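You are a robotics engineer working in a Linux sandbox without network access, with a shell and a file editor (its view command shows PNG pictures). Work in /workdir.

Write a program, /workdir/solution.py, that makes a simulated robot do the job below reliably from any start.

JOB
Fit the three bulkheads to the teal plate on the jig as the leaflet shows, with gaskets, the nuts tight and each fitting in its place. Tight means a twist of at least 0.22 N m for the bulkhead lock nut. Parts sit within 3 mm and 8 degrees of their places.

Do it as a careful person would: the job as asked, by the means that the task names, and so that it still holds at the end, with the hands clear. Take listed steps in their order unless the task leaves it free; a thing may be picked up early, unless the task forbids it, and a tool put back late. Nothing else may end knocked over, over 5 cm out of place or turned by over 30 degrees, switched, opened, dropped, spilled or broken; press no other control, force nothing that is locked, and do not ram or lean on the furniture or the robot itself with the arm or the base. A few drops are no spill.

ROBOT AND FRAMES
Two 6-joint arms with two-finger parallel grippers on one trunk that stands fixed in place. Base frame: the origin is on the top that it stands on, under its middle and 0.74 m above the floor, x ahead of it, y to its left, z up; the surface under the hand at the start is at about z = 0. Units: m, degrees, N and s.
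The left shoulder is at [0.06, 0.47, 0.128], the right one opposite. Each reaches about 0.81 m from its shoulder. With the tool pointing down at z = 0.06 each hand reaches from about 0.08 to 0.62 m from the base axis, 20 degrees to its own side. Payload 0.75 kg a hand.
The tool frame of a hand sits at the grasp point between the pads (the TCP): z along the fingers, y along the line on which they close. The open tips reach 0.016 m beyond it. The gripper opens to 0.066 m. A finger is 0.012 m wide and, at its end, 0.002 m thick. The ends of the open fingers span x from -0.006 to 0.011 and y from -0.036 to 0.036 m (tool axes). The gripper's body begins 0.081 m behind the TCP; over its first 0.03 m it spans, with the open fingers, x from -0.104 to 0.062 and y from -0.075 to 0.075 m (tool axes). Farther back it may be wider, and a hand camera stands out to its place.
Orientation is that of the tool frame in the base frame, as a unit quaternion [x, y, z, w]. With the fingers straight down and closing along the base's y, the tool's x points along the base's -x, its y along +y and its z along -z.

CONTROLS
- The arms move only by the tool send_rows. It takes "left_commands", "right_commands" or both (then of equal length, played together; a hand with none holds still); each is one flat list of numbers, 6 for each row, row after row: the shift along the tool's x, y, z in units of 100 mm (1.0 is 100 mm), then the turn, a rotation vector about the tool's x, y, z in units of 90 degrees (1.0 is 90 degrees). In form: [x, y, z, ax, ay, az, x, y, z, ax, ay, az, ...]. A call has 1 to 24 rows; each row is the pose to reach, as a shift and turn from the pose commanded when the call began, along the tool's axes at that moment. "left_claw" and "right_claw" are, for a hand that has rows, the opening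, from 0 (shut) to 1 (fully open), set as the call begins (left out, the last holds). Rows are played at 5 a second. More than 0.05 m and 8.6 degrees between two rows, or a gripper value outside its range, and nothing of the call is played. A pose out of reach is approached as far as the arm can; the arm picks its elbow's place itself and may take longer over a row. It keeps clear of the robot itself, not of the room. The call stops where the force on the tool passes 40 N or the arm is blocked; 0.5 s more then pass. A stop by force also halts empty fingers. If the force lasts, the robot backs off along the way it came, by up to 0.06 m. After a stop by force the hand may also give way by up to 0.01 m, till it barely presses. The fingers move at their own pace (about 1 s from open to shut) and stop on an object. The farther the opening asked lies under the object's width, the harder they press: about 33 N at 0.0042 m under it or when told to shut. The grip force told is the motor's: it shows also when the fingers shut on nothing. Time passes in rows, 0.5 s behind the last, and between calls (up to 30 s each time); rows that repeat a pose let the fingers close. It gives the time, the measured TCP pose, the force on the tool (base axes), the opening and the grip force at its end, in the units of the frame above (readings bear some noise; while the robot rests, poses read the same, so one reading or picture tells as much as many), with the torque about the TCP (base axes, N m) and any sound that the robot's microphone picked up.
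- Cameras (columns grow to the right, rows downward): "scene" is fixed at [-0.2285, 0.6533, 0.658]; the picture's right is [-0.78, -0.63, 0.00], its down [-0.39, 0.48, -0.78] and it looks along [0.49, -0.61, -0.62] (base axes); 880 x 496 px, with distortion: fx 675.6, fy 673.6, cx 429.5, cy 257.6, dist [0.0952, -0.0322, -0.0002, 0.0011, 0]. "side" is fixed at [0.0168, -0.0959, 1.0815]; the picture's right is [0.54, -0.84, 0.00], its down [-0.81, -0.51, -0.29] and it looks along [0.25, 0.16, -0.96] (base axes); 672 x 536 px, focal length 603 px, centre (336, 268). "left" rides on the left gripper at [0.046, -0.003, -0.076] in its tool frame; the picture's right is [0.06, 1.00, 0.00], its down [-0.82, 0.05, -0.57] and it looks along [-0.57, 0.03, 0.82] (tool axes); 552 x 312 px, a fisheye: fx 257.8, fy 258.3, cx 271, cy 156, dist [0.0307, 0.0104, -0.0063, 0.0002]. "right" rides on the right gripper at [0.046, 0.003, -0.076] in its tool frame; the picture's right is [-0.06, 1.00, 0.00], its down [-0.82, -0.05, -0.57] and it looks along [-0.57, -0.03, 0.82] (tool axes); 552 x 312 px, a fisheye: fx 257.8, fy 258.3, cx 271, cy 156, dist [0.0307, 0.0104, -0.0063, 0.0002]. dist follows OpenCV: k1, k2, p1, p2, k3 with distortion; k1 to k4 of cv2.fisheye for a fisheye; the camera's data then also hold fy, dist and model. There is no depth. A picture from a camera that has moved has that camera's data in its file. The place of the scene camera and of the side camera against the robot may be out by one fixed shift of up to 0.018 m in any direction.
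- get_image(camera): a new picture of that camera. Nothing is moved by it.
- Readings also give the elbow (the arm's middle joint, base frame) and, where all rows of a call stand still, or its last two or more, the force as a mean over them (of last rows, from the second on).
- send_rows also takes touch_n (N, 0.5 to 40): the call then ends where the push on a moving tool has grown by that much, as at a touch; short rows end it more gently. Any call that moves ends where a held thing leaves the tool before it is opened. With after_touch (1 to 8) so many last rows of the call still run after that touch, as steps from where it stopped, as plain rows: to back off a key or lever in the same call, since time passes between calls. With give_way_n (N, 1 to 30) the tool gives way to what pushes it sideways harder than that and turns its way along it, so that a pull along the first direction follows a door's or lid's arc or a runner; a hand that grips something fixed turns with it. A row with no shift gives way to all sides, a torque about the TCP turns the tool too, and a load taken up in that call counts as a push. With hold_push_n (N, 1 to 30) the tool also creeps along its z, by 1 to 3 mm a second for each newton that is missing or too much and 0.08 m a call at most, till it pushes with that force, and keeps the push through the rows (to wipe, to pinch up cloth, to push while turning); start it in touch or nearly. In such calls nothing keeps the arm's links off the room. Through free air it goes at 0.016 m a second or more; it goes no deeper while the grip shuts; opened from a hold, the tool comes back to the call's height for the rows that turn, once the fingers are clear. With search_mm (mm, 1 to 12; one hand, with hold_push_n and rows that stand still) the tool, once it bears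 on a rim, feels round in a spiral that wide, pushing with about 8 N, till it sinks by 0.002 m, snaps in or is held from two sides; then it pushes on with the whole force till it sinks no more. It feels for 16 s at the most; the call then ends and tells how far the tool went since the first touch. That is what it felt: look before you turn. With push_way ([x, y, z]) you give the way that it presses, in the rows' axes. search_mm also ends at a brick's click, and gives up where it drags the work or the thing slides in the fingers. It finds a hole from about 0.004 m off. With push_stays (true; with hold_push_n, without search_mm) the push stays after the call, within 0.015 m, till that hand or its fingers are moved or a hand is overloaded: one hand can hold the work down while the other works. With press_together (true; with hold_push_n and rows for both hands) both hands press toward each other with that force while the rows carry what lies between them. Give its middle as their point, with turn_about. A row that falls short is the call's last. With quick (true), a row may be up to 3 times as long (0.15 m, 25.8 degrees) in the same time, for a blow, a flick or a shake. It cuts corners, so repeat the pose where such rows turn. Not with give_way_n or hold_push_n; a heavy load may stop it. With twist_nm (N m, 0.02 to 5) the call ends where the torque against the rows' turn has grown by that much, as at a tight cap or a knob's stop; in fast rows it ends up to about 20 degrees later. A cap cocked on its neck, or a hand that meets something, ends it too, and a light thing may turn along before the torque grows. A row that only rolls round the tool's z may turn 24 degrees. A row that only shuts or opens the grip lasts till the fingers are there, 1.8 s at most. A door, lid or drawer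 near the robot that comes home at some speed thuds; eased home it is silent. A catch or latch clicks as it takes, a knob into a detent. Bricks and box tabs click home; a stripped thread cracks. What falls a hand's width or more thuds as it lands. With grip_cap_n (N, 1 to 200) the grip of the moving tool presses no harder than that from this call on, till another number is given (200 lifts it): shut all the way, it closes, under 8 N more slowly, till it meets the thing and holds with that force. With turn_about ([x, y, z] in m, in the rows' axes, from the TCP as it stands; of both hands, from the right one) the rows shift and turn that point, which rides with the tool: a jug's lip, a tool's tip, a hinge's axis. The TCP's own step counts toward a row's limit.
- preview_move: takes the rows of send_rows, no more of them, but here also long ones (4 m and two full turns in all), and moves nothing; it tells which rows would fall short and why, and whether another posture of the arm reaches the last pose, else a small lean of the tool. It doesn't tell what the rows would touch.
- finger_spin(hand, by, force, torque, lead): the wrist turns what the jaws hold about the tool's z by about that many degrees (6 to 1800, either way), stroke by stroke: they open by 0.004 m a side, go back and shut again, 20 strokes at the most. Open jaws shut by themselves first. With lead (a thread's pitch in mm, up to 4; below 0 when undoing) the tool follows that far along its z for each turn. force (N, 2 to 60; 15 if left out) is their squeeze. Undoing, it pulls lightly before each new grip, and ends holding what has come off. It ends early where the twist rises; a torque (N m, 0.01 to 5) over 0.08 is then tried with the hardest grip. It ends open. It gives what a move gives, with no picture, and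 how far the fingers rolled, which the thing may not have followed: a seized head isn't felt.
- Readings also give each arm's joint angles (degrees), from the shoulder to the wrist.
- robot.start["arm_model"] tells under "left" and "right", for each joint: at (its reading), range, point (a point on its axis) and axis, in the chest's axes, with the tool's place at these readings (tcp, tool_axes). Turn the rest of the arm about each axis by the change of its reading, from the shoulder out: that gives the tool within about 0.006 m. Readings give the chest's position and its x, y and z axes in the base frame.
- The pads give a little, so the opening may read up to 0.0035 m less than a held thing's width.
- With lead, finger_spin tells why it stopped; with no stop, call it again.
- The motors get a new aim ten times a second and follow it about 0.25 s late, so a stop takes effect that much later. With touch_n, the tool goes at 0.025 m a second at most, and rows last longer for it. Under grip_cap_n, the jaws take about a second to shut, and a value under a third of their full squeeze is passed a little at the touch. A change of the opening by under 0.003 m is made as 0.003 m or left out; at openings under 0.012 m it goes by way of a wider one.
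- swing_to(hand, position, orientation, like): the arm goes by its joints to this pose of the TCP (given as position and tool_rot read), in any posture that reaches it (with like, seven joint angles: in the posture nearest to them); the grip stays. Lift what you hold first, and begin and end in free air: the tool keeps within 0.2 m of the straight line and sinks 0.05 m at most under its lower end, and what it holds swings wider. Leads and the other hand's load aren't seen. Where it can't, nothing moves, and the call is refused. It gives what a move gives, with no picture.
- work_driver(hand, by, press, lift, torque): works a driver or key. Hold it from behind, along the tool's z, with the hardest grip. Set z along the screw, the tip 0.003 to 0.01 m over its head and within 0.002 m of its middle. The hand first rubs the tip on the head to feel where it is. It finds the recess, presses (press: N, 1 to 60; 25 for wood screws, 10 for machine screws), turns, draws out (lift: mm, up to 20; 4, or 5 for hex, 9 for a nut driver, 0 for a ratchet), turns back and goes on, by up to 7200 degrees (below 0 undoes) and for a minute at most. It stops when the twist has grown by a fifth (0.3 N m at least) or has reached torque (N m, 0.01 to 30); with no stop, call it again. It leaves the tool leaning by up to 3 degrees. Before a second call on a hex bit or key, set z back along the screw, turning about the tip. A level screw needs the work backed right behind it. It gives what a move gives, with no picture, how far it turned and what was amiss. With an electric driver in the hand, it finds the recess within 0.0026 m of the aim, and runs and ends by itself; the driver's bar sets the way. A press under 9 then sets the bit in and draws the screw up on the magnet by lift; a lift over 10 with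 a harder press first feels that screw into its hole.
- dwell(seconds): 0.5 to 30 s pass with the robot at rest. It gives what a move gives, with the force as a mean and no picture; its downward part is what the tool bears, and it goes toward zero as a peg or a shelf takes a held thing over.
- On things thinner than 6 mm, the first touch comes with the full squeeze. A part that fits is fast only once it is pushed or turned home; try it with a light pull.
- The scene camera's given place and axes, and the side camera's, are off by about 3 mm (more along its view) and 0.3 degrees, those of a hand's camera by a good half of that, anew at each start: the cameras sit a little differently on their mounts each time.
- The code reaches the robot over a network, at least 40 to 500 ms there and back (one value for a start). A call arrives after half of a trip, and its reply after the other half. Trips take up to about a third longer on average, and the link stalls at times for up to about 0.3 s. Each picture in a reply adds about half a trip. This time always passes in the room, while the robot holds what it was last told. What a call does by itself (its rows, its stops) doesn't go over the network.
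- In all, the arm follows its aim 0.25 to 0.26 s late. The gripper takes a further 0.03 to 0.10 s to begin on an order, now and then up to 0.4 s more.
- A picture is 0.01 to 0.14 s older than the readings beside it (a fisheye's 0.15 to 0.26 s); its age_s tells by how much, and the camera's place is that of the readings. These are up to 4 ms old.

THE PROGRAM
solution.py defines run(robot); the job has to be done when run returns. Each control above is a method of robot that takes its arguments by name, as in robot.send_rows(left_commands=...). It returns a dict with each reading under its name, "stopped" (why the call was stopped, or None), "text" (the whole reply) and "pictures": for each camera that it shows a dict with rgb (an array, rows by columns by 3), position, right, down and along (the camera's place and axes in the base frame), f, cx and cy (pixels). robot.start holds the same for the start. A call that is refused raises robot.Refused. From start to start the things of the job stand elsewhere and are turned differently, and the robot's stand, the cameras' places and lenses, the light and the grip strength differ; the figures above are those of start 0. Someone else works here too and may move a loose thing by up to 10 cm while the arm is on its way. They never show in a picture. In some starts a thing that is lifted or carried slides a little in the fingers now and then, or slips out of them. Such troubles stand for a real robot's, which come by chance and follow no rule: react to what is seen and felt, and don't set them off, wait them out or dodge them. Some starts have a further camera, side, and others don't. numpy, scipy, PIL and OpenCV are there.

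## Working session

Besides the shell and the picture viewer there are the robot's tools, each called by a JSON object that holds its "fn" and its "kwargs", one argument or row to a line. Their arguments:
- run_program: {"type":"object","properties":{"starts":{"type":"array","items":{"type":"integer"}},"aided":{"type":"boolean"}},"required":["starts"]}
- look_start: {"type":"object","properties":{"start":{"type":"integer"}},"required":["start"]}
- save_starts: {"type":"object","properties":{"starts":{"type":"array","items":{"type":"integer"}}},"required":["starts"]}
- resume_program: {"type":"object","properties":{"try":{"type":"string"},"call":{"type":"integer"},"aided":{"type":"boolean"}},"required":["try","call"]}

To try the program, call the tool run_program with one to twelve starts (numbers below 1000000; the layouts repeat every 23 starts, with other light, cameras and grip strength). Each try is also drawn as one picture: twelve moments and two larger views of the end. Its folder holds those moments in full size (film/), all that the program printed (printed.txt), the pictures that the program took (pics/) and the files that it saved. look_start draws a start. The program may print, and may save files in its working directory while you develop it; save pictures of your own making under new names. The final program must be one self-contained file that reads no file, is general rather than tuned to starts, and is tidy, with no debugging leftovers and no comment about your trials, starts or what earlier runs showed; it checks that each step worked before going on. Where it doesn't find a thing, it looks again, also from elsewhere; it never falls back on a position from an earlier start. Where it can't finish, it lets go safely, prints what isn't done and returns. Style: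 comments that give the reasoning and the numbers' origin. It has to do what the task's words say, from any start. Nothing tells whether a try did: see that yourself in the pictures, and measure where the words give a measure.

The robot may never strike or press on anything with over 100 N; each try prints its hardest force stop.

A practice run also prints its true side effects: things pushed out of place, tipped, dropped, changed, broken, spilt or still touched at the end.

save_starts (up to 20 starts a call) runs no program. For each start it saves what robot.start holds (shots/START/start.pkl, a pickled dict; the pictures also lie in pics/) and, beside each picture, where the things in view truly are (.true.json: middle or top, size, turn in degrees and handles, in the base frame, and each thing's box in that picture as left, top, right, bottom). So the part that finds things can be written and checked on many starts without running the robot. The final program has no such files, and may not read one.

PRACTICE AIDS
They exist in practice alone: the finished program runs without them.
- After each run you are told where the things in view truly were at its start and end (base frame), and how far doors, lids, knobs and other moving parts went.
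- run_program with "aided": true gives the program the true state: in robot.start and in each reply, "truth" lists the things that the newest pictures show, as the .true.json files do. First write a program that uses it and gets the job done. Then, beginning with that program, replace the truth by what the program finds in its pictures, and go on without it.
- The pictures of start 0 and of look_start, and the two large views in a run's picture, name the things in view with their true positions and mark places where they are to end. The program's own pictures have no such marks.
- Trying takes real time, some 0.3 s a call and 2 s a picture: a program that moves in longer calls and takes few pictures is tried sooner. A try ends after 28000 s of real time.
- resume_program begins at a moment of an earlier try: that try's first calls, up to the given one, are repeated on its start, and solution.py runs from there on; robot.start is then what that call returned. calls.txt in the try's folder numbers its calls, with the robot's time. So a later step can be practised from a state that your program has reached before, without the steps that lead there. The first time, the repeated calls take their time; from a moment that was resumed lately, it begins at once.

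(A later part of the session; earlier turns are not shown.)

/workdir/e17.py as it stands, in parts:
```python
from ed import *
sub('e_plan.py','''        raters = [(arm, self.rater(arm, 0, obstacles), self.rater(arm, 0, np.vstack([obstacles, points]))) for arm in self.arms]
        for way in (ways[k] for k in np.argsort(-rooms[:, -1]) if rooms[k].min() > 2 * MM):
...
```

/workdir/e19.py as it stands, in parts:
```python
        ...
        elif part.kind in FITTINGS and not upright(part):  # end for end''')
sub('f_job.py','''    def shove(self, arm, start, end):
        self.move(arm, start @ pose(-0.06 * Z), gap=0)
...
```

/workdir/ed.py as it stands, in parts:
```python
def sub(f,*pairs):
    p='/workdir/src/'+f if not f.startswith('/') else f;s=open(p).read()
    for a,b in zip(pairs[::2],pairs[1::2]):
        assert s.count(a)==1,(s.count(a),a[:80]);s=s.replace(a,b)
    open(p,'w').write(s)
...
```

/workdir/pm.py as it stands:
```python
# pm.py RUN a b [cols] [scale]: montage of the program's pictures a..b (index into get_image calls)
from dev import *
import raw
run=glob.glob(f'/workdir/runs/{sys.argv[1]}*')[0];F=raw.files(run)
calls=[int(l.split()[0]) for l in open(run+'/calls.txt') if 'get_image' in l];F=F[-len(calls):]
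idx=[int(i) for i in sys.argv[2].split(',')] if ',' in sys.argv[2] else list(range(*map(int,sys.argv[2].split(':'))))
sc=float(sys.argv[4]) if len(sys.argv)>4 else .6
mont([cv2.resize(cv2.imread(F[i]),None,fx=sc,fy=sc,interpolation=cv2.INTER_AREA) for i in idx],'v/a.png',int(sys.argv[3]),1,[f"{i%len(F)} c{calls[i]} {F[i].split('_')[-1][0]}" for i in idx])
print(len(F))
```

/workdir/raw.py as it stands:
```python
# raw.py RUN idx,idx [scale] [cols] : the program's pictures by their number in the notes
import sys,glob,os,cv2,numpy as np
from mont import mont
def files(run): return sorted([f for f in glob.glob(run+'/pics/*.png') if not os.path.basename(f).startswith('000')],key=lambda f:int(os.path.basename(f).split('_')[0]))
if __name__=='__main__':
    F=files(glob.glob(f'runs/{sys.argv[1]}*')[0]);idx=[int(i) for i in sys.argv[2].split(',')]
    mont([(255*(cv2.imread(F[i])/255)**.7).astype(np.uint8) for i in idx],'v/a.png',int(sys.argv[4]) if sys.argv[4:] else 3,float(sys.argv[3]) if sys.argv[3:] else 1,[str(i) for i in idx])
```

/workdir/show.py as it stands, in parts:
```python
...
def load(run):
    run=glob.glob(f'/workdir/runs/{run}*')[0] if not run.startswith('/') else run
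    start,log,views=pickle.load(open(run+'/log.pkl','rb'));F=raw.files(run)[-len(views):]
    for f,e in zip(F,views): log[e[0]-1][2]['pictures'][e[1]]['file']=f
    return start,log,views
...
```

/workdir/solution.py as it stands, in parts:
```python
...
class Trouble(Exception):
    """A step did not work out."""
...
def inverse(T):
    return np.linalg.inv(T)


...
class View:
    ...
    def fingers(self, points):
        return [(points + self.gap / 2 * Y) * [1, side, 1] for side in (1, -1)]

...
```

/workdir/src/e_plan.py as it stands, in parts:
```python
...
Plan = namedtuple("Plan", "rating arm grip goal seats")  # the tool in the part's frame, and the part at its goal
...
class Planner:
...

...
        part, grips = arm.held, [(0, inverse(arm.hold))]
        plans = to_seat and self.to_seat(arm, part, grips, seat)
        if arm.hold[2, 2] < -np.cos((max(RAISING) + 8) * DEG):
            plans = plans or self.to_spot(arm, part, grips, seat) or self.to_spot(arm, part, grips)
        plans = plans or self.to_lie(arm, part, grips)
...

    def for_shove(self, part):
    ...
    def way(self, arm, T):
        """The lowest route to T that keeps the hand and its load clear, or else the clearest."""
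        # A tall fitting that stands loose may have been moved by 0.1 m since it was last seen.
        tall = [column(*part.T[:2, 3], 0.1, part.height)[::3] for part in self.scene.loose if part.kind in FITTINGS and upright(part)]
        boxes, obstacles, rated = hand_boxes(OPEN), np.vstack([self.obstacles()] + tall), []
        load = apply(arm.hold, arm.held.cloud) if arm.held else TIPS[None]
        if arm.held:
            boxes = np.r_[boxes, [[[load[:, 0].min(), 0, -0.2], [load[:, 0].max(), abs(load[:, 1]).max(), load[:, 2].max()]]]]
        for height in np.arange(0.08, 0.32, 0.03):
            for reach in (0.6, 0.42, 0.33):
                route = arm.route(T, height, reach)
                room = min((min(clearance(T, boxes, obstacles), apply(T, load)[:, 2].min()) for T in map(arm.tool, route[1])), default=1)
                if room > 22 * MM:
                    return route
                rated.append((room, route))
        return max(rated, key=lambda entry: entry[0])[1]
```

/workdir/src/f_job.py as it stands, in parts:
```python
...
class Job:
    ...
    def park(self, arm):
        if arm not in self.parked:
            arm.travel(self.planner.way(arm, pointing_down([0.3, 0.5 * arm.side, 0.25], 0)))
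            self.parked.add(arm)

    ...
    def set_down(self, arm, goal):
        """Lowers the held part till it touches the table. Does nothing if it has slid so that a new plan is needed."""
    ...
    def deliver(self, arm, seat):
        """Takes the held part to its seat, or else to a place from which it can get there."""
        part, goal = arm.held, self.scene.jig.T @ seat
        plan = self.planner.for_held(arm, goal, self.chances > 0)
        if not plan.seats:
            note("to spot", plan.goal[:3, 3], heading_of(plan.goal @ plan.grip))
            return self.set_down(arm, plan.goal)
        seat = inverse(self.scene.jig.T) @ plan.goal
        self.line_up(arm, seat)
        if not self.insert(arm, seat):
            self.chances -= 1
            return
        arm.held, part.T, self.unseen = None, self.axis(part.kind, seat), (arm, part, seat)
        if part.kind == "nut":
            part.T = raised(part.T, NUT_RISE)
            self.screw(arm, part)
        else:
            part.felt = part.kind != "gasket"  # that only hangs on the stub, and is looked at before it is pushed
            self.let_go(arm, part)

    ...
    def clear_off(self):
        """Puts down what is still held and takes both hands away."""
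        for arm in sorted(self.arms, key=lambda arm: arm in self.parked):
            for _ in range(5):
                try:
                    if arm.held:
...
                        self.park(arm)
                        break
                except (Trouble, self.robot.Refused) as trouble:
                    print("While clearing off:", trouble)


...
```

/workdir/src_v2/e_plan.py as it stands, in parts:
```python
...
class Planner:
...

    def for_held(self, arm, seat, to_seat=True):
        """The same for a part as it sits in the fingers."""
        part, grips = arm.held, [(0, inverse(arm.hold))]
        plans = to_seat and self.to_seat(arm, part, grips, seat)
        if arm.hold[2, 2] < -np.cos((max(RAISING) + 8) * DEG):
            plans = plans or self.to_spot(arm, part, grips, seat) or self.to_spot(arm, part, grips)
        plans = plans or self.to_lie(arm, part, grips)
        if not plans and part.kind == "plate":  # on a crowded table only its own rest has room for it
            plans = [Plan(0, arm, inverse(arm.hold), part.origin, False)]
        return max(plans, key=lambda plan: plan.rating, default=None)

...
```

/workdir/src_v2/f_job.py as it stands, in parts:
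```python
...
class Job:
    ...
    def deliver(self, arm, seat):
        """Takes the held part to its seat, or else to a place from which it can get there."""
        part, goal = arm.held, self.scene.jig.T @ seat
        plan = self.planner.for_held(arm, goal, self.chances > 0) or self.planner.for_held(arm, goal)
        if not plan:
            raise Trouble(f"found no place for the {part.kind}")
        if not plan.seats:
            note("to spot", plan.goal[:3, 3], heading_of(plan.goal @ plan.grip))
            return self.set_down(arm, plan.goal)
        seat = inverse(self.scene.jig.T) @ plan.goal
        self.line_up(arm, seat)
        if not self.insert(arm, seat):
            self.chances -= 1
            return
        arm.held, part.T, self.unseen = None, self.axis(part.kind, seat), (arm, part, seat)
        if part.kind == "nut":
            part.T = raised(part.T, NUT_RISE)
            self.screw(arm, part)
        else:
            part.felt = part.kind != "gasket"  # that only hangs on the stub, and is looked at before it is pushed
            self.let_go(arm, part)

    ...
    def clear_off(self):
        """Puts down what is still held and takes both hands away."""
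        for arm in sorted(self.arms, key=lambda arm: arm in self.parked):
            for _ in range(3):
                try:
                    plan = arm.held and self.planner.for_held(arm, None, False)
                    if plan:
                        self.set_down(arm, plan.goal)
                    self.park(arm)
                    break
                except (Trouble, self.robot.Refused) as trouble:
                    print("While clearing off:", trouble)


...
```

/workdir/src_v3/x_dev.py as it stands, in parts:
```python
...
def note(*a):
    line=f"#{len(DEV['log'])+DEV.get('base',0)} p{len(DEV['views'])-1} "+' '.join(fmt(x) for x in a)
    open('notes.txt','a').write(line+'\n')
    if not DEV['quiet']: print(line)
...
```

```bash
cd /workdir && grep -n "not plans and not to_seat" src/e_plan.py && python - <<'EOF'
from ed import *
sub('e_plan.py','''    def for_held(self, arm, seat, to_seat=True):
        """The same for a part as it sits in the fingers."""''','''    def for_held(self, arm, seat, to_seat):
        """The same for a part as it sits in the fingers. If nothing else has room, it goes back where it came from."""''',
'''        if not plans and not to_seat:  # on a crowded table there is only the place that it came from
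            plans = [Plan(0, arm, inverse(arm.hold), part.origin, False)]
        return max(plans, key=lambda plan: plan.rating, default=None)
''','''        return max(plans, key=lambda plan: plan.rating, default=Plan(0, arm, inverse(arm.hold), part.origin, False))
''')
sub('f_job.py','''        plan = self.planner.for_held(arm, goal, self.chances > 0) or self.planner.for_held(arm, goal)
        if not plan:
            raise Trouble(f"found no place for the {part.kind}")
''','''        plan = self.planner.for_held(arm, goal, self.chances > 0)
''',
'''                    plan = arm.held and self.planner.for_held(arm, None, False)
                    if plan:
                        self.set_down(arm, plan.goal)
                    self.park(arm)
                    break
''','''                    if arm.held:
                        self.set_down(arm, self.planner.for_held(arm, None, False).goal)
                    if not arm.held:
                        self.park(arm)
                        break
''',
'''            for _ in range(3):
                try:
                    if arm.held:''','''            for _ in range(5):
                try:
                    if arm.held:''')
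EOF
python fin.py; cp solution.py final_v3.py; rm -rf src_v3; cp -r src src_v3; diff final_v2.py final_v3.py; grep -c "note(" solution.py
```

```text
210:        if not plans and not to_seat:  # on a crowded table there is only the place that it came from
unused arg uprights eye
undefined set() lines 1966 longest 141
283a284,300
>     def touch_down(self, T):
>         """Lowers the hand, in steps of 4 mm, till its load stands on something about at T.
> 
>         The shoulder alone does that. The other joints would move on after the touch and tilt the load
>         on its foot, and from a tilt of 2 degrees the valve may rock over as it is let go."""
>         q, push = self.angles(T), 0
>         down = np.eye(6)[1] / -self.chain(q)[1][2, 1]
>         self.go(self.tool(q - 7 * MM * down), 0.008)
>         for _ in range(7):
>             left = (self.tool() - T)[2, 3]
>             self.follow([self.q + k * MM * down for k in range(1, 5)], -push * Z)
>             if left - (self.tool() - T)[2, 3] < 1.5 * MM:
>                 if push or left < 2 * MM:
>                     break
>                 push = 5  # so high up, it may only be friction
>         self.follow([self.q])
> 
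316c333
<         self.aim, self.aim_known = aim, True
---
>         self.aim, self.aim_known, self.extra_lag[:] = aim, True, 0
379c396,398
<         """Brings a point of the tool to where it is in the pose T, as near as a dozen steps get it."""
---
>         """Brings a point of the tool to where it is in the pose T, as near as a dozen steps get it.
> 
>         Tells how far off it is left."""
387c406,407
<                 return
---
>                 break
>         return norm(apply(T, point) - apply(self.tool(), point))
853c873,874
<         off = (view.logs - table + LOG_COLOUR[0]).astype(np.float32)[:, :, None] - LOG_COLOUR[:COLOUR["bore"]].astype(np.float32)
---
>         logs = (view.logs - table + LOG_COLOUR[0]).astype(np.float32)
>         off = logs[:, :, None] - LOG_COLOUR[:COLOUR["bore"]].astype(np.float32)
854a876,878
>         # Gloss turns red to a pink that is nearer to wood, but has twice its step from green to red and none from blue.
>         pink = (logs[..., 0] - logs[..., 1] > 0.42) & (logs[..., 1] - logs[..., 2] < 0.15)
>         view.colours[pink & (view.colours == COLOUR["wood"])] = COLOUR["red"]
1405,1406c1429,1430
<     def for_held(self, arm, seat, to_seat=True):
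<         """The same for a part as it sits in the fingers."""
---
>     def for_held(self, arm, seat, to_seat):
>         """The same for a part as it sits in the fingers. If nothing else has room, it goes back where it came from."""
1412,1414c1436
<         if not plans and part.kind == "plate":  # on a crowded table only its own rest has room for it
<             plans = [Plan(0, arm, inverse(arm.hold), part.origin, False)]
<         return max(plans, key=lambda plan: plan.rating, default=None)
---
>         return max(plans, key=lambda plan: plan.rating, default=Plan(0, arm, inverse(arm.hold), part.origin, False))
1641,1645c1663
<         arm.go(raised(goal, 8 * MM) @ inverse(arm.hold), 0.01)
<         # Friction may pass for the touch, and a fitting that is let go some millimetres up may topple.
<         # So it is pushed as far as the table is known to be, and only feels its way from there.
<         arm.press(raised(goal, 1 * MM) @ inverse(arm.hold), 5)
<         arm.press(raised(goal, -12 * MM) @ inverse(arm.hold), 0)
---
>         arm.touch_down(goal @ inverse(arm.hold))
1763c1781
<         for _ in range(14):
---
>         for _ in range(18):
1767c1785,1792
<             arm.settle(pointing_down(np.r_[part.T[:2, 3], height], heading(arm.tool())), 0 * Z, 1 * MM, 1 * MM)
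---
>             T = pointing_down(np.r_[part.T[:2, 3], height], heading(arm.tool()))
>             if not arm.aim_known:  # a hand with an unknown aim may creep up, and lift the bulkhead out of its pocket
>                 arm.go(raised(arm.tool(), 0.025), 0.01)
>                 arm.anchor()
>                 arm.settle(raised(T, 0.02), 0 * Z, 1.5 * MM, 3 * MM)
>                 arm.go(T, 0.008)
>             if arm.settle(T, 0 * Z, 1 * MM, 1 * MM) > 3 * MM:
>                 continue
1874,1876c1899
<         plan = self.planner.for_held(arm, goal, self.chances > 0) or self.planner.for_held(arm, goal)
<         if not plan:
<             raise Trouble(f"found no place for the {part.kind}")
---
>         plan = self.planner.for_held(arm, goal, self.chances > 0)
1920c1943
<             for _ in range(3):
---
>             for _ in range(5):
1922,1926c1945,1949
<                     plan = arm.held and self.planner.for_held(arm, None, False)
<                     if plan:
<                         self.set_down(arm, plan.goal)
<                     self.park(arm)
<                     break
---
>                     if arm.held:
>                         self.set_down(arm, self.planner.for_held(arm, None, False).goal)
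>                     if not arm.held:
>                         self.park(arm)
>                         break
0
```

{"fn": "run_program", "kwargs": {
  "starts": [2049,2057,2035,2036,2037,2038,2040,2041,2042,2043,2044,2045]
}}

```text
start 2049: the program ran to its end; ended at 1481 s after 739 calls; force stops 0; side effects: none; picture: runs/055_start2049/film.png
truly, at the start (base frame, m): bulkhead plate middle [0.25, 0.306, 0.024], turned -91.0 degrees; small bulkhead middle [0.121, 0.145, 0.016], turned -59.0 degrees; bulkhead gasket middle [0.31, 0.066, 0.019], turned -92.0 degrees; small bulkhead middle [0.385, 0.342, 0.016], turned -12.0 degrees; bulkhead gasket middle [0.308, -0.004, 0.019], turned -92.0 degrees; small bulkhead middle [0.156, 0.309, 0.016], turned 153.0 degrees; bulkhead gasket middle [0.305, -0.074, 0.019], turned -92.0 degrees; drain valve middle [0.236, -0.269, 0.044], turned -11.0 degrees; overflow pipe middle [0.369, -0.214, 0.056], turned -174.0 degrees; return barb middle [0.392, 0.031, 0.037], turned -55.0 degrees; bulkhead lock nut middle [0.328, -0.452, 0.008], turned 159.0 degrees; bulkhead lock nut middle [-0.017, -0.22, 0.008], turned 19.0 degrees; bulkhead lock nut middle [0.221, -0.348, 0.008], turned 33.0 degrees; gasket board middle [0.308, -0.004, 0.009], turned -92.0 degrees; plate rest middle [0.25, 0.306, 0.01], turned -91.0 degrees; bulkhead leaflet middle [0.569, 0.105, 0.133], turned -81.0 degrees
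truly, at the end (base frame, m): bulkhead plate middle [0.208, 0.0, 0.034], turned -90.0 degrees; small bulkhead middle [0.208, -0.085, 0.034], turned -93.0 degrees; bulkhead gasket middle [0.209, 0.085, 0.028], turned -77.0 degrees; small bulkhead middle [0.208, 0.085, 0.034], turned -33.0 degrees; bulkhead gasket middle [0.207, 0.0, 0.028], turned -80.0 degrees; small bulkhead middle [0.208, 0.0, 0.034], turned 147.0 degrees; bulkhead gasket middle [0.208, -0.085, 0.028], turned -116.0 degrees; drain valve middle [0.2, 0.085, 0.076], turned -92.0 degrees; overflow pipe middle [0.208, 0.0, 0.08], turned -143.0 degrees; return barb middle [0.209, -0.085, 0.069], turned -105.0 degrees; bulkhead lock nut middle [0.208, -0.085, 0.045], turned -130.0 degrees; bulkhead lock nut middle [0.208, 0.085, 0.045], turned -133.0 degrees; bulkhead lock nut middle [0.208, 0.0, 0.045], turned 38.0 degrees; plate rest middle [0.25, 0.306, 0.01], turned -91.0 degrees; fitting board middle [0.378, -0.248, 0.014], turned -111.0 degrees
All parts are fitted.

start 2057: the program ran to its end; ended at 1438 s after 655 calls; force stops 0; side effects: none; picture: runs/055_start2057/film.png
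truly, at the start (base frame, m): bulkhead plate middle [0.26, 0.283, 0.024], turned -84.0 degrees; small bulkhead middle [0.056, 0.186, 0.016], turned 102.0 degrees; bulkhead gasket middle [0.357, 0.049, 0.019], turned -93.0 degrees; small bulkhead middle [0.108, 0.299, 0.016], turned -106.0 degrees; bulkhead gasket middle [0.353, -0.02, 0.019], turned -93.0 degrees; small bulkhead middle [0.49, 0.204, 0.016], turned -140.0 degrees; bulkhead gasket middle [0.349, -0.09, 0.019], turned -93.0 degrees; drain valve middle [0.36, -0.365, 0.044], turned 177.0 degrees; overflow pipe middle [0.363, -0.175, 0.048], turned -86.0 degrees; return barb middle [0.036, -0.312, 0.037], turned 98.0 degrees; bulkhead lock nut middle [0.047, -0.163, 0.008], turned 174.0 degrees; bulkhead lock nut middle [0.152, -0.245, 0.008], turned 4.0 degrees; bulkhead lock nut middle [0.366, -0.27, 0.008], turned -168.0 degrees; fitting board middle [0.275, -0.33, 0.014], turned -90.0 degrees; gasket board middle [0.353, -0.02, 0.009], turned -93.0 degrees; plate rest middle [0.26, 0.283, 0.01], turned -84.0 degrees
truly, at the end (base frame, m): bulkhead plate middle [0.208, -0.05, 0.034], turned -91.0 degrees; small bulkhead middle [0.208, -0.135, 0.034], turned 88.0 degrees; bulkhead gasket middle [0.208, 0.034, 0.028], turned -91.0 degrees; small bulkhead middle [0.208, 0.035, 0.034], turned -93.0 degrees; bulkhead gasket middle [0.207, -0.05, 0.028], turned -105.0 degrees; small bulkhead middle [0.208, -0.05, 0.034], turned 147.0 degrees; bulkhead gasket middle [0.208, -0.135, 0.028], turned -109.0 degrees; drain valve middle [0.2, 0.036, 0.076], turned -93.0 degrees; overflow pipe middle [0.208, -0.051, 0.08], turned -53.0 degrees; return barb middle [0.208, -0.135, 0.069], turned 61.0 degrees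; bulkhead lock nut middle [0.208, 0.035, 0.045], turned 148.0 degrees; bulkhead lock nut middle [0.208, -0.05, 0.045], turned -8.0 degrees; bulkhead lock nut middle [0.208, -0.135, 0.045], turned -163.0 degrees; fitting board middle [0.275, -0.33, 0.014], turned -90.0 degrees; plate rest middle [0.26, 0.283, 0.01], turned -84.0 degrees
All parts are fitted.

start 2035: the program ran to its end; ended at 1418 s after 651 calls; force stops 0; side effects: none; picture: runs/055_start2035/film.png
truly, at the start (base frame, m): bulkhead plate middle [0.3, 0.329, 0.024], turned -88.0 degrees; small bulkhead middle [0.402, 0.254, 0.016], turned -87.0 degrees; bulkhead gasket middle [0.313, 0.148, 0.019], turned -93.0 degrees; small bulkhead middle [0.389, 0.167, 0.016], turned -177.0 degrees; bulkhead gasket middle [0.309, 0.078, 0.019], turned -93.0 degrees; small bulkhead middle [0.208, 0.365, 0.016], turned -84.0 degrees; bulkhead gasket middle [0.306, 0.008, 0.019], turned -93.0 degrees; drain valve middle [0.386, -0.066, 0.044], turned -162.0 degrees; overflow pipe middle [0.404, -0.32, 0.048], turned 7.0 degrees; return barb middle [0.26, -0.116, 0.045], turned -13.0 degrees; bulkhead lock nut middle [0.431, -0.187, 0.008], turned -167.0 degrees; bulkhead lock nut middle [0.025, -0.116, 0.008], turned -160.0 degrees; bulkhead lock nut middle [0.172, -0.255, 0.008], turned -110.0 degrees; fitting board middle [0.275, -0.206, 0.014], turned -86.0 degrees; gasket board middle [0.309, 0.078, 0.009], turned -93.0 degrees; plate rest middle [0.3, 0.329, 0.01], turned -88.0 degrees
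truly, at the end (base frame, m): bulkhead plate middle [0.209, 0.05, 0.034], turned -90.0 degrees; small bulkhead middle [0.208, 0.05, 0.034], turned -153.0 degrees; bulkhead gasket middle [0.208, 0.135, 0.028], turned -75.0 degrees; small bulkhead middle [0.208, -0.035, 0.034], turned 147.0 degrees; bulkhead gasket middle [0.208, 0.051, 0.028], turned -71.0 degrees; small bulkhead middle [0.208, 0.135, 0.034], turned -92.0 degrees; bulkhead gasket middle [0.208, -0.035, 0.028], turned -111.0 degrees; drain valve middle [0.2, 0.134, 0.076], turned -92.0 degrees; overflow pipe middle [0.208, 0.05, 0.08], turned 97.0 degrees; return barb middle [0.208, -0.035, 0.069], turned 15.0 degrees; bulkhead lock nut middle [0.208, 0.05, 0.045], turned 137.0 degrees; bulkhead lock nut middle [0.208, 0.135, 0.045], turned 129.0 degrees; bulkhead lock nut middle [0.208, -0.035, 0.045], turned -102.0 degrees; plate rest middle [0.299, 0.329, 0.01], turned -88.0 degrees; fitting board middle [0.275, -0.206, 0.014], turned -86.0 degrees
All parts are fitted.

start 2036: the program ran to its end; ended at 1451 s after 696 calls; force stops 0; side effects: none; picture: runs/055_start2036/film.png
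truly, at the start (base frame, m): bulkhead plate middle [0.251, 0.131, 0.024], turned -89.0 degrees; small bulkhead middle [0.373, -0.002, 0.016], turned -15.0 degrees; bulkhead gasket middle [0.315, -0.08, 0.019], turned -90.0 degrees; small bulkhead middle [0.401, -0.107, 0.016], turned -127.0 degrees; bulkhead gasket middle [0.315, -0.15, 0.019], turned -90.0 degrees; small bulkhead middle [0.045, 0.141, 0.016], turned 55.0 degrees; bulkhead gasket middle [0.315, -0.22, 0.019], turned -90.0 degrees; drain valve middle [0.392, -0.219, 0.044], turned 8.0 degrees; overflow pipe middle [0.318, -0.29, 0.048], turned -40.0 degrees; return barb middle [0.183, -0.367, 0.037], turned 98.0 degrees; bulkhead lock nut middle [0.347, -0.405, 0.008], turned -100.0 degrees; bulkhead lock nut middle [0.154, -0.613, 0.008], turned 66.0 degrees; bulkhead lock nut middle [0.096, -0.223, 0.008], turned -23.0 degrees; fitting board middle [0.275, -0.43, 0.014], turned -90.0 degrees; gasket board middle [0.315, -0.15, 0.009], turned -90.0 degrees
truly, at the end (base frame, m): bulkhead plate middle [0.209, -0.15, 0.034], turned -90.0 degrees; small bulkhead middle [0.208, -0.15, 0.034], turned 27.0 degrees; bulkhead gasket middle [0.207, -0.066, 0.028], turned -111.0 degrees; small bulkhead middle [0.208, -0.235, 0.034], turned -93.0 degrees; bulkhead gasket middle [0.209, -0.15, 0.028], turned -109.0 degrees; small bulkhead middle [0.208, -0.065, 0.034], turned 87.0 degrees; bulkhead gasket middle [0.208, -0.236, 0.028], turned 63.0 degrees; drain valve middle [0.2, -0.065, 0.076], turned -90.0 degrees; overflow pipe middle [0.208, -0.15, 0.08], turned -8.0 degrees; return barb middle [0.208, -0.234, 0.069], turned 121.0 degrees; bulkhead lock nut middle [0.208, -0.15, 0.045], turned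 -63.0 degrees; bulkhead lock nut middle [0.208, -0.235, 0.045], turned -170.0 degrees; bulkhead lock nut middle [0.208, -0.065, 0.045], turned -31.0 degrees; fitting board middle [0.275, -0.43, 0.014], turned -90.0 degrees; gasket board middle [0.315, -0.15, 0.009], turned -90.0 degrees; plate rest middle [0.251, 0.131, 0.01], turned -89.0 degrees
All parts are fitted.

start 2037: the program ran to its end; ended at 1554 s after 858 calls; force stops 0; side effects: none; picture: runs/055_start2037/film.png
truly, at the start (base frame, m): bulkhead plate middle [0.23, 0.356, 0.024], turned -81.0 degrees; small bulkhead middle [0.389, -0.073, 0.016], turned -115.0 degrees; bulkhead gasket middle [0.306, 0.121, 0.019], turned -88.0 degrees; small bulkhead middle [-0.002, 0.139, 0.016], turned -94.0 degrees; bulkhead gasket middle [0.308, 0.051, 0.019], turned -88.0 degrees; small bulkhead middle [0.408, 0.177, 0.016], turned -90.0 degrees; bulkhead gasket middle [0.311, -0.019, 0.019], turned -88.0 degrees; drain valve middle [0.299, -0.108, 0.052], turned 150.0 degrees; overflow pipe middle [0.133, -0.111, 0.048], turned -133.0 degrees; return barb middle [0.406, -0.16, 0.037], turned -119.0 degrees; bulkhead lock nut middle [0.116, -0.298, 0.008], turned -133.0 degrees; bulkhead lock nut middle [0.213, -0.441, 0.008], turned 112.0 degrees; bulkhead lock nut middle [0.007, -0.131, 0.008], turned -91.0 degrees; fitting board middle [0.301, -0.201, 0.014], turned -95.0 degrees; gasket board middle [0.308, 0.051, 0.009], turned -88.0 degrees; plate rest middle [0.23, 0.356, 0.01], turned -81.0 degrees
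truly, at the end (base frame, m): bulkhead plate middle [0.209, 0.049, 0.034], turned -90.0 degrees; small bulkhead middle [0.208, -0.035, 0.034], turned -93.0 degrees; bulkhead gasket middle [0.208, 0.134, 0.028], turned -74.0 degrees; small bulkhead middle [0.208, 0.05, 0.034], turned -33.0 degrees; bulkhead gasket middle [0.208, 0.05, 0.028], turned -74.0 degrees; small bulkhead middle [0.208, 0.135, 0.034], turned -93.0 degrees; bulkhead gasket middle [0.208, -0.035, 0.028], turned 74.0 degrees; drain valve middle [0.2, 0.135, 0.076], turned -94.0 degrees; overflow pipe middle [0.207, 0.05, 0.08], turned -37.0 degrees; return barb middle [0.208, -0.035, 0.069], turned -106.0 degrees; bulkhead lock nut middle [0.208, 0.05, 0.045], turned -22.0 degrees; bulkhead lock nut middle [0.208, -0.035, 0.045], turned 165.0 degrees; bulkhead lock nut middle [0.208, 0.135, 0.045], turned 126.0 degrees; plate rest middle [0.23, 0.356, 0.01], turned -81.0 degrees; fitting board middle [0.301, -0.201, 0.014], turned -95.0 degrees
All parts are fitted.

start 2038: the program ran to its end; ended at 1612 s after 766 calls; force stops 0; side effects: none; picture: runs/055_start2038/film.png
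truly, at the start (base frame, m): bulkhead plate middle [0.318, 0.379, 0.024], turned -82.0 degrees; small bulkhead middle [0.225, 0.315, 0.016], turned 155.0 degrees; bulkhead gasket middle [0.323, 0.178, 0.019], turned -89.0 degrees; small bulkhead middle [0.439, 0.228, 0.016], turned 127.0 degrees; bulkhead gasket middle [0.323, 0.108, 0.019], turned -89.0 degrees; small bulkhead middle [0.017, 0.254, 0.016], turned 13.0 degrees; bulkhead gasket middle [0.324, 0.038, 0.019], turned -89.0 degrees; drain valve middle [0.335, -0.061, 0.044], turned -74.0 degrees; overflow pipe middle [0.093, -0.277, 0.048], turned -107.0 degrees; return barb middle [0.119, -0.167, 0.037], turned -61.0 degrees; bulkhead lock nut middle [0.124, 0.034, 0.008], turned -144.0 degrees; bulkhead lock nut middle [0.348, -0.222, 0.008], turned -1.0 degrees; bulkhead lock nut middle [0.199, -0.242, 0.008], turned 4.0 degrees; fitting board middle [0.275, -0.23, 0.014], turned -90.0 degrees; bulkhead leaflet middle [0.564, -0.082, 0.133], turned -84.0 degrees; gasket board middle [0.323, 0.108, 0.009], turned -89.0 degrees
truly, at the end (base frame, m): bulkhead plate middle [0.208, 0.05, 0.034], turned -90.0 degrees; small bulkhead middle [0.208, 0.135, 0.034], turned 88.0 degrees; bulkhead gasket middle [0.208, 0.134, 0.028], turned -83.0 degrees; small bulkhead middle [0.208, -0.035, 0.034], turned 87.0 degrees; bulkhead gasket middle [0.209, 0.05, 0.028], turned -77.0 degrees; small bulkhead middle [0.208, 0.05, 0.034], turned 27.0 degrees; bulkhead gasket middle [0.208, -0.036, 0.028], turned -140.0 degrees; drain valve middle [0.2, 0.136, 0.076], turned -96.0 degrees; overflow pipe middle [0.208, 0.05, 0.08], turned -97.0 degrees; return barb middle [0.208, -0.035, 0.069], turned -44.0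 degrees; bulkhead lock nut middle [0.208, 0.135, 0.045], turned 163.0 degrees; bulkhead lock nut middle [0.208, 0.05, 0.045], turned -174.0 degrees; bulkhead lock nut middle [0.208, -0.035, 0.045], turned 12.0 degrees; plate rest middle [0.318, 0.379, 0.01], turned -82.0 degrees; fitting board middle [0.275, -0.23, 0.014], turned -90.0 degrees
All parts are fitted.

start 2040: the program ran to its end; ended at 1629 s after 880 calls; force stops 0; side effects: none; picture: runs/055_start2040/film.png
truly, at the start (base frame, m): bulkhead plate middle [0.313, 0.214, 0.024], turned -68.0 degrees; small bulkhead middle [0.115, 0.087, 0.016], turned 72.0 degrees; bulkhead gasket middle [0.312, 0.014, 0.019], turned -91.0 degrees; small bulkhead middle [0.118, 0.234, 0.016], turned -104.0 degrees; bulkhead gasket middle [0.311, -0.056, 0.019], turned -91.0 degrees; small bulkhead middle [0.083, 0.306, 0.016], turned 94.0 degrees; bulkhead gasket middle [0.311, -0.126, 0.019], turned -91.0 degrees; drain valve middle [0.368, -0.213, 0.044], turned 67.0 degrees; overflow pipe middle [0.075, -0.163, 0.048], turned 33.0 degrees; return barb middle [0.196, -0.408, 0.037], turned -177.0 degrees; bulkhead lock nut middle [0.027, -0.238, 0.008], turned 146.0 degrees; bulkhead lock nut middle [0.134, -0.015, 0.008], turned -103.0 degrees; bulkhead lock nut middle [0.247, -0.526, 0.008], turned -18.0 degrees; fitting board middle [0.275, -0.33, 0.014], turned -90.0 degrees; plate rest middle [0.313, 0.214, 0.01], turned -68.0 degrees
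truly, at the end (base frame, m): bulkhead plate middle [0.208, -0.05, 0.034], turned 90.0 degrees; small bulkhead middle [0.208, -0.135, 0.034], turned 27.0 degrees; bulkhead gasket middle [0.208, 0.035, 0.028], turned -90.0 degrees; small bulkhead middle [0.208, -0.05, 0.034], turned 27.0 degrees; bulkhead gasket middle [0.207, -0.05, 0.028], turned -106.0 degrees; small bulkhead middle [0.208, 0.035, 0.034], turned 88.0 degrees; bulkhead gasket middle [0.208, -0.136, 0.028], turned -111.0 degrees; drain valve middle [0.2, 0.034, 0.076], turned -89.0 degrees; overflow pipe middle [0.208, -0.05, 0.08], turned 15.0 degrees; return barb middle [0.208, -0.135, 0.069], turned -148.0 degrees; bulkhead lock nut middle [0.208, -0.05, 0.045], turned -163.0 degrees; bulkhead lock nut middle [0.208, 0.035, 0.045], turned 173.0 degrees; bulkhead lock nut middle [0.208, -0.135, 0.045], turned 46.0 degrees; fitting board middle [0.275, -0.33, 0.014], turned -90.0 degrees; plate rest middle [0.313, 0.214, 0.01], turned -68.0 degrees
All parts are fitted.

start 2041: the program ran to its end; ended at 1484 s after 724 calls; force stops 0; side effects: none; picture: runs/055_start2041/film.png
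truly, at the start (base frame, m): bulkhead plate middle [0.292, 0.302, 0.024], turned -82.0 degrees; small bulkhead middle [0.389, 0.22, 0.016], turned 49.0 degrees; bulkhead gasket middle [0.307, 0.096, 0.019], turned -92.0 degrees; small bulkhead middle [0.094, 0.129, 0.016], turned -122.0 degrees; bulkhead gasket middle [0.304, 0.026, 0.019], turned -92.0 degrees; small bulkhead middle [0.143, 0.324, 0.016], turned -105.0 degrees; bulkhead gasket middle [0.302, -0.044, 0.019], turned -92.0 degrees; drain valve middle [0.078, -0.251, 0.044], turned 110.0 degrees; overflow pipe middle [0.246, -0.25, 0.056], turned -106.0 degrees; return barb middle [0.391, 0.061, 0.037], turned 6.0 degrees; bulkhead lock nut middle [0.127, -0.123, 0.008], turned 146.0 degrees; bulkhead lock nut middle [0.145, -0.349, 0.008], turned -38.0 degrees; bulkhead lock nut middle [0.34, -0.176, 0.008], turned 65.0 degrees; gasket board middle [0.304, 0.026, 0.009], turned -92.0 degrees; plate rest middle [0.292, 0.302, 0.01], turned -82.0 degrees; fitting board middle [0.24, -0.211, 0.014], turned -85.0 degrees
truly, at the end (base frame, m): bulkhead plate middle [0.209, 0.049, 0.034], turned -90.0 degrees; small bulkhead middle [0.208, 0.05, 0.034], turned 27.0 degrees; bulkhead gasket middle [0.208, 0.135, 0.028], turned -73.0 degrees; small bulkhead middle [0.208, -0.035, 0.034], turned -93.0 degrees; bulkhead gasket middle [0.208, 0.049, 0.028], turned -73.0 degrees; small bulkhead middle [0.208, 0.135, 0.034], turned -92.0 degrees; bulkhead gasket middle [0.207, -0.035, 0.028], turned -96.0 degrees; drain valve middle [0.201, 0.135, 0.076], turned -88.0 degrees; overflow pipe middle [0.208, 0.05, 0.08], turned -53.0 degrees; return barb middle [0.208, -0.035, 0.069], turned -59.0 degrees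; bulkhead lock nut middle [0.208, 0.135, 0.045], turned 97.0 degrees; bulkhead lock nut middle [0.208, -0.035, 0.045], turned -15.0 degrees; bulkhead lock nut middle [0.208, 0.05, 0.045], turned 26.0 degrees; plate rest middle [0.292, 0.302, 0.01], turned -82.0 degrees; fitting board middle [0.24, -0.211, 0.014], turned -85.0 degrees
All parts are fitted.

start 2042: the program ran to its end; ended at 1627 s after 778 calls; force stops 0; side effects: none; picture: runs/055_start2042/film.png
truly, at the start (base frame, m): bulkhead plate middle [0.263, 0.288, 0.024], turned -94.0 degrees; small bulkhead middle [0.176, 0.264, 0.016], turned 73.0 degrees; bulkhead gasket middle [0.391, 0.007, 0.019], turned -115.0 degrees; small bulkhead middle [0.058, 0.085, 0.016], turned -164.0 degrees; bulkhead gasket middle [0.362, -0.056, 0.019], turned -115.0 degrees; small bulkhead middle [0.386, 0.263, 0.016], turned -180.0 degrees; bulkhead gasket middle [0.332, -0.12, 0.019], turned -115.0 degrees; drain valve middle [0.349, -0.508, 0.044], turned -90.0 degrees; overflow pipe middle [0.067, -0.086, 0.048], turned 145.0 degrees; return barb middle [0.002, -0.18, 0.037], turned -44.0 degrees; bulkhead lock nut middle [0.379, -0.436, 0.008], turned -119.0 degrees; bulkhead lock nut middle [0.184, -0.326, 0.008], turned 77.0 degrees; bulkhead lock nut middle [0.2, -0.453, 0.008], turned 92.0 degrees; fitting board middle [0.275, -0.33, 0.014], turned -90.0 degrees; plate rest middle [0.263, 0.288, 0.01], turned -94.0 degrees; bulkhead leaflet middle [0.558, -0.107, 0.133], turned -89.0 degrees
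truly, at the end (base frame, m): bulkhead plate middle [0.209, -0.05, 0.034], turned -90.0 degrees; small bulkhead middle [0.208, 0.035, 0.034], turned 88.0 degrees; bulkhead gasket middle [0.207, 0.036, 0.028], turned -81.0 degrees; small bulkhead middle [0.208, -0.05, 0.034], turned -92.0 degrees; bulkhead gasket middle [0.209, -0.051, 0.028], turned -112.0 degrees; small bulkhead middle [0.208, -0.135, 0.034], turned 147.0 degrees; bulkhead gasket middle [0.209, -0.135, 0.028], turned -116.0 degrees; drain valve middle [0.2, 0.035, 0.076], turned -95.0 degrees; overflow pipe middle [0.208, -0.051, 0.08], turned 133.0 degrees; return barb middle [0.208, -0.135, 0.069], turned -79.0 degrees; bulkhead lock nut middle [0.208, -0.05, 0.045], turned 25.0 degrees; bulkhead lock nut middle [0.208, 0.035, 0.045], turned 83.0 degrees; bulkhead lock nut middle [0.208, -0.135, 0.045], turned -82.0 degrees; fitting board middle [0.275, -0.33, 0.014], turned -90.0 degrees; plate rest middle [0.263, 0.288, 0.01], turned -94.0 degrees
All parts are fitted.

start 2043: the program ran to its end; ended at 1500 s after 790 calls; force stops 0; side effects: none; picture: runs/055_start2043/film.png
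truly, at the start (base frame, m): bulkhead plate middle [0.384, 0.34, 0.024], turned -80.0 degrees; small bulkhead middle [0.213, 0.399, 0.016], turned 76.0 degrees; bulkhead gasket middle [0.365, 0.148, 0.019], turned -99.0 degrees; small bulkhead middle [0.102, 0.127, 0.016], turned -28.0 degrees; bulkhead gasket middle [0.353, 0.079, 0.019], turned -99.0 degrees; small bulkhead middle [0.225, 0.299, 0.016], turned 57.0 degrees; bulkhead gasket middle [0.342, 0.01, 0.019], turned -99.0 degrees; drain valve middle [0.196, -0.274, 0.044], turned -126.0 degrees; overflow pipe middle [0.283, -0.065, 0.048], turned 140.0 degrees; return barb middle [0.137, 0.01, 0.037], turned 127.0 degrees; bulkhead lock nut middle [0.058, -0.079, 0.008], turned 85.0 degrees; bulkhead lock nut middle [0.421, -0.075, 0.008], turned -101.0 degrees; bulkhead lock nut middle [0.056, -0.317, 0.008], turned -52.0 degrees; gasket board middle [0.353, 0.079, 0.009], turned -99.0 degrees; fitting board middle [0.275, -0.23, 0.014], turned -90.0 degrees; bulkhead leaflet middle [0.592, 0.027, 0.133], turned -84.0 degrees
truly, at the end (base frame, m): bulkhead plate middle [0.208, 0.049, 0.034], turned 91.0 degrees; small bulkhead middle [0.208, 0.135, 0.034], turned 27.0 degrees; bulkhead gasket middle [0.208, 0.135, 0.028], turned -80.0 degrees; small bulkhead middle [0.208, -0.035, 0.034], turned 29.0 degrees; bulkhead gasket middle [0.208, 0.05, 0.028], turned -108.0 degrees; small bulkhead middle [0.208, 0.05, 0.034], turned 27.0 degrees; bulkhead gasket middle [0.208, -0.035, 0.028], turned -168.0 degrees; drain valve middle [0.2, 0.135, 0.076], turned -90.0 degrees; overflow pipe middle [0.208, 0.05, 0.08], turned 156.0 degrees; return barb middle [0.209, -0.035, 0.069], turned 137.0 degrees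; bulkhead lock nut middle [0.208, 0.05, 0.045], turned 19.0 degrees; bulkhead lock nut middle [0.208, 0.135, 0.045], turned 128.0 degrees; bulkhead lock nut middle [0.208, -0.035, 0.045], turned -117.0 degrees; plate rest middle [0.384, 0.34, 0.01], turned -80.0 degrees; fitting board middle [0.275, -0.23, 0.014], turned -90.0 degrees
All parts are fitted.

start 2044: the program ran to its end; ended at 1475 s after 764 calls; force stops 0; side effects: none; picture: runs/055_start2044/film.png
truly, at the start (base frame, m): bulkhead plate middle [0.315, 0.229, 0.024], turned -57.0 degrees; small bulkhead middle [0.096, -0.06, 0.016], turned -93.0 degrees; bulkhead gasket middle [0.301, 0.031, 0.019], turned -87.0 degrees; small bulkhead middle [0.39, -0.016, 0.016], turned -114.0 degrees; bulkhead gasket middle [0.304, -0.038, 0.019], turned -87.0 degrees; small bulkhead middle [0.174, 0.33, 0.016], turned -65.0 degrees; bulkhead gasket middle [0.308, -0.108, 0.019], turned -87.0 degrees; drain valve middle [0.154, -0.25, 0.044], turned 2.0 degrees; overflow pipe middle [0.206, -0.27, 0.048], turned 175.0 degrees; return barb middle [0.334, -0.489, 0.037], turned 71.0 degrees; bulkhead lock nut middle [0.374, -0.204, 0.008], turned 159.0 degrees; bulkhead lock nut middle [0.382, -0.332, 0.008], turned 178.0 degrees; bulkhead lock nut middle [0.186, -0.534, 0.008], turned 9.0 degrees; fitting board middle [0.275, -0.33, 0.014], turned -90.0 degrees; plate rest middle [0.315, 0.229, 0.01], turned -57.0 degrees
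truly, at the end (base frame, m): bulkhead plate middle [0.209, -0.05, 0.034], turned 90.0 degrees; small bulkhead middle [0.208, -0.135, 0.034], turned -33.0 degrees; bulkhead gasket middle [0.207, 0.035, 0.028], turned -93.0 degrees; small bulkhead middle [0.208, -0.05, 0.034], turned -93.0 degrees; bulkhead gasket middle [0.208, -0.05, 0.028], turned -111.0 degrees; small bulkhead middle [0.208, 0.035, 0.034], turned -93.0 degrees; bulkhead gasket middle [0.208, -0.135, 0.028], turned -111.0 degrees; drain valve middle [0.2, 0.035, 0.076], turned -96.0 degrees; overflow pipe middle [0.208, -0.05, 0.08], turned -127.0 degrees; return barb middle [0.208, -0.134, 0.069], turned 120.0 degrees; bulkhead lock nut middle [0.208, 0.035, 0.045], turned -179.0 degrees; bulkhead lock nut middle [0.208, -0.05, 0.045], turned -146.0 degrees; bulkhead lock nut middle [0.208, -0.135, 0.045], turned 16.0 degrees; fitting board middle [0.275, -0.33, 0.014], turned -90.0 degrees; plate rest middle [0.315, 0.229, 0.01], turned -57.0 degrees
All parts are fitted.

start 2045: the program ran to its end; ended at 1622 s after 840 calls; force stops 0; side effects: none; picture: runs/055_start2045/film.png
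truly, at the start (base frame, m): bulkhead plate middle [0.274, 0.466, 0.024], turned -87.0 degrees; small bulkhead middle [0.052, 0.099, 0.016], turned 79.0 degrees; bulkhead gasket middle [0.306, 0.246, 0.019], turned -88.0 degrees; small bulkhead middle [0.365, 0.327, 0.016], turned 0.0 degrees; bulkhead gasket middle [0.308, 0.176, 0.019], turned -88.0 degrees; small bulkhead middle [0.06, 0.337, 0.016], turned 179.0 degrees; bulkhead gasket middle [0.31, 0.106, 0.019], turned -88.0 degrees; drain valve middle [0.303, 0.024, 0.044], turned -68.0 degrees; overflow pipe middle [0.342, -0.078, 0.048], turned 81.0 degrees; return barb middle [0.173, -0.299, 0.037], turned -50.0 degrees; bulkhead lock nut middle [0.408, -0.241, 0.008], turned -4.0 degrees; bulkhead lock nut middle [0.408, 0.069, 0.008], turned -109.0 degrees; bulkhead lock nut middle [0.115, -0.136, 0.008], turned 151.0 degrees; plate rest middle [0.274, 0.466, 0.01], turned -87.0 degrees; gasket board middle [0.308, 0.176, 0.009], turned -88.0 degrees; bulkhead leaflet middle [0.58, 0.164, 0.133], turned -97.0 degrees
truly, at the end (base frame, m): bulkhead plate middle [0.207, 0.15, 0.034], turned -90.0 degrees; small bulkhead middle [0.208, 0.149, 0.034], turned -31.0 degrees; bulkhead gasket middle [0.207, 0.235, 0.028], turned -59.0 degrees; small bulkhead middle [0.208, 0.235, 0.034], turned -32.0 degrees; bulkhead gasket middle [0.208, 0.149, 0.028], turned -72.0 degrees; small bulkhead middle [0.208, 0.065, 0.034], turned 147.0 degrees; bulkhead gasket middle [0.208, 0.064, 0.028], turned -73.0 degrees; drain valve middle [0.2, 0.235, 0.076], turned -92.0 degrees; overflow pipe middle [0.208, 0.149, 0.08], turned 141.0 degrees; return barb middle [0.208, 0.065, 0.069], turned -15.0 degrees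; bulkhead lock nut middle [0.208, 0.065, 0.045], turned 48.0 degrees; bulkhead lock nut middle [0.208, 0.235, 0.045], turned -114.0 degrees; bulkhead lock nut middle [0.208, 0.149, 0.045], turned -171.0 degrees; plate rest middle [0.274, 0.466, 0.01], turned -87.0 degrees; gasket board middle [0.308, 0.176, 0.009], turned -88.0 degrees; fitting board middle [0.275, -0.13, 0.014], turned -90.0 degrees
All parts are fitted.
```

```bash
cd /workdir && cmp solution.py runs/055_start2045/solution.py && cmp solution.py final_v3.py && echo "same file" ; grep -n -i "note(\|open(\|pickle\|truth\|debug\|TODO\|trial run\|start [0-9]" solution.py | head; wc -l solution.py; ls runs/055_start2040/film | head -20; for r in runs/055_start*; do python - "$r" <<'EOF'
import sys,glob,json,re
import numpy as np
r=sys.argv[1]
calls=[int(l.split()[0]) for l in open(r+'/calls.txt') if 'get_image' in l]
F=sorted([f for f in glob.glob(r+'/pics/*.json') if not f.split('/')[-1].startswith('000_')],key=lambda f:int(f.split('/')[-1].split('_')[0]))
z=[json.load(open(f))['position'][2] for f in F][-len(calls):]
hi=[i for i,h in enumerate(z) if h>0.3 and i>=18]
print(r[-4:],len(calls),'pictures; search pictures after the first sweep:',hi)
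EOF
done
```

```text
same file
1966 solution.py
00_0s.png
01_54s.png
02_105s.png
03_167s.png
04_260s.png
05_404s.png
06_558s.png
07_769s.png
08_947s.png
09_1168s.png
10_1368s.png
11_1629s.png
2035 121 pictures; search pictures after the first sweep: []
2036 113 pictures; search pictures after the first sweep: []
2037 146 pictures; search pictures after the first sweep: [18, 19, 20, 21, 22, 23, 24, 25, 26, 27, 28, 29, 30, 31, 32, 33, 34, 35]
2038 150 pictures; search pictures after the first sweep: [18, 19, 20, 21, 22, 23, 24, 25, 26, 27, 28, 29, 30, 31, 32, 33, 34, 35, 37, 38]
2040 160 pictures; search pictures after the first sweep: []
2041 126 pictures; search pictures after the first sweep: []
2042 133 pictures; search pictures after the first sweep: []
2043 130 pictures; search pictures after the first sweep: [104, 105]
2044 129 pictures; search pictures after the first sweep: []
2045 162 pictures; search pictures after the first sweep: [31, 32, 33, 34, 35, 36, 37, 38, 39, 40, 41, 42, 43, 44, 45, 46, 47, 48, 49, 50, 51, 52, 53, 54, 55, 56, 57, 58, 59, 60, 61, 62, 63, 64, 65, 66]
2049 136 pictures; search pictures after the first sweep: [117, 118]
2057 112 pictures; search pictures after the first sweep: []
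```

View /workdir/runs/055_start2040/film.png

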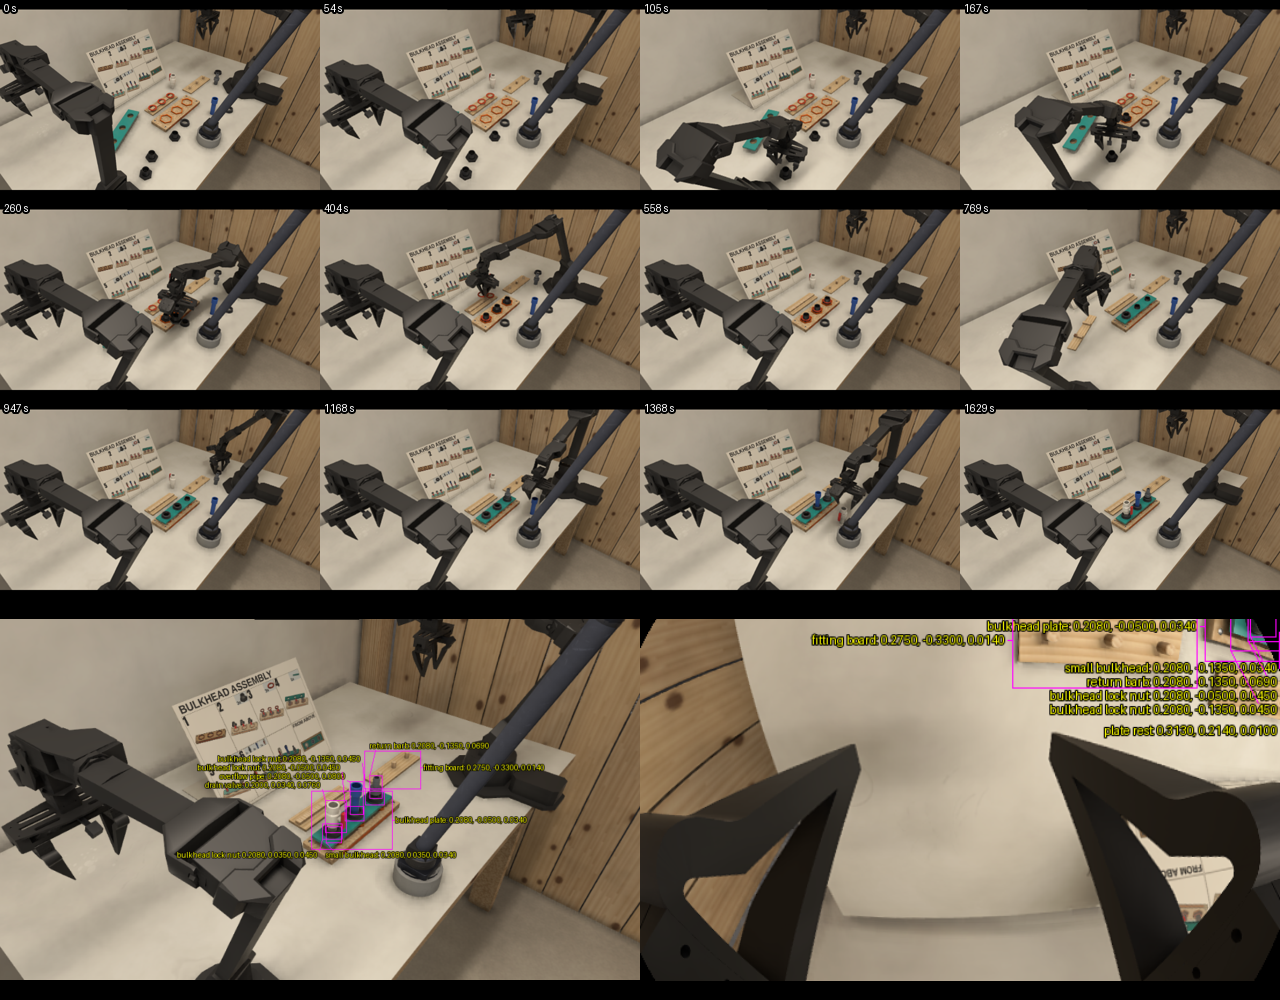

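```bash
cd /workdir && python pm.py 055_start2049 112,114,115,116,117,119 6 0.55 >/dev/null && cp v/a.png v/b1.png && python pm.py 055_start2043 101,102,103,104,106,107 6 0.55 >/dev/null && cp v/a.png v/b2.png && python pm.py 055_start2038 35,36,37,38,39,40 6 0.55 >/dev/null && cp v/a.png v/b3.png && python pm.py 055_start2045 25,26,27,28,29,30 6 0.55 >/dev/null && cp v/a.png v/b4.png && python pm.py 055_start2045 31,32,67,68,69,70 6 0.55 >/dev/null && python -c "
import cv2,numpy as np
cv2.imwrite('v/c.png',np.vstack([cv2.imread(f'v/{n}.png') for n in('b1','b2','b3','b4','a')]))"
```

```text
(no output)
```

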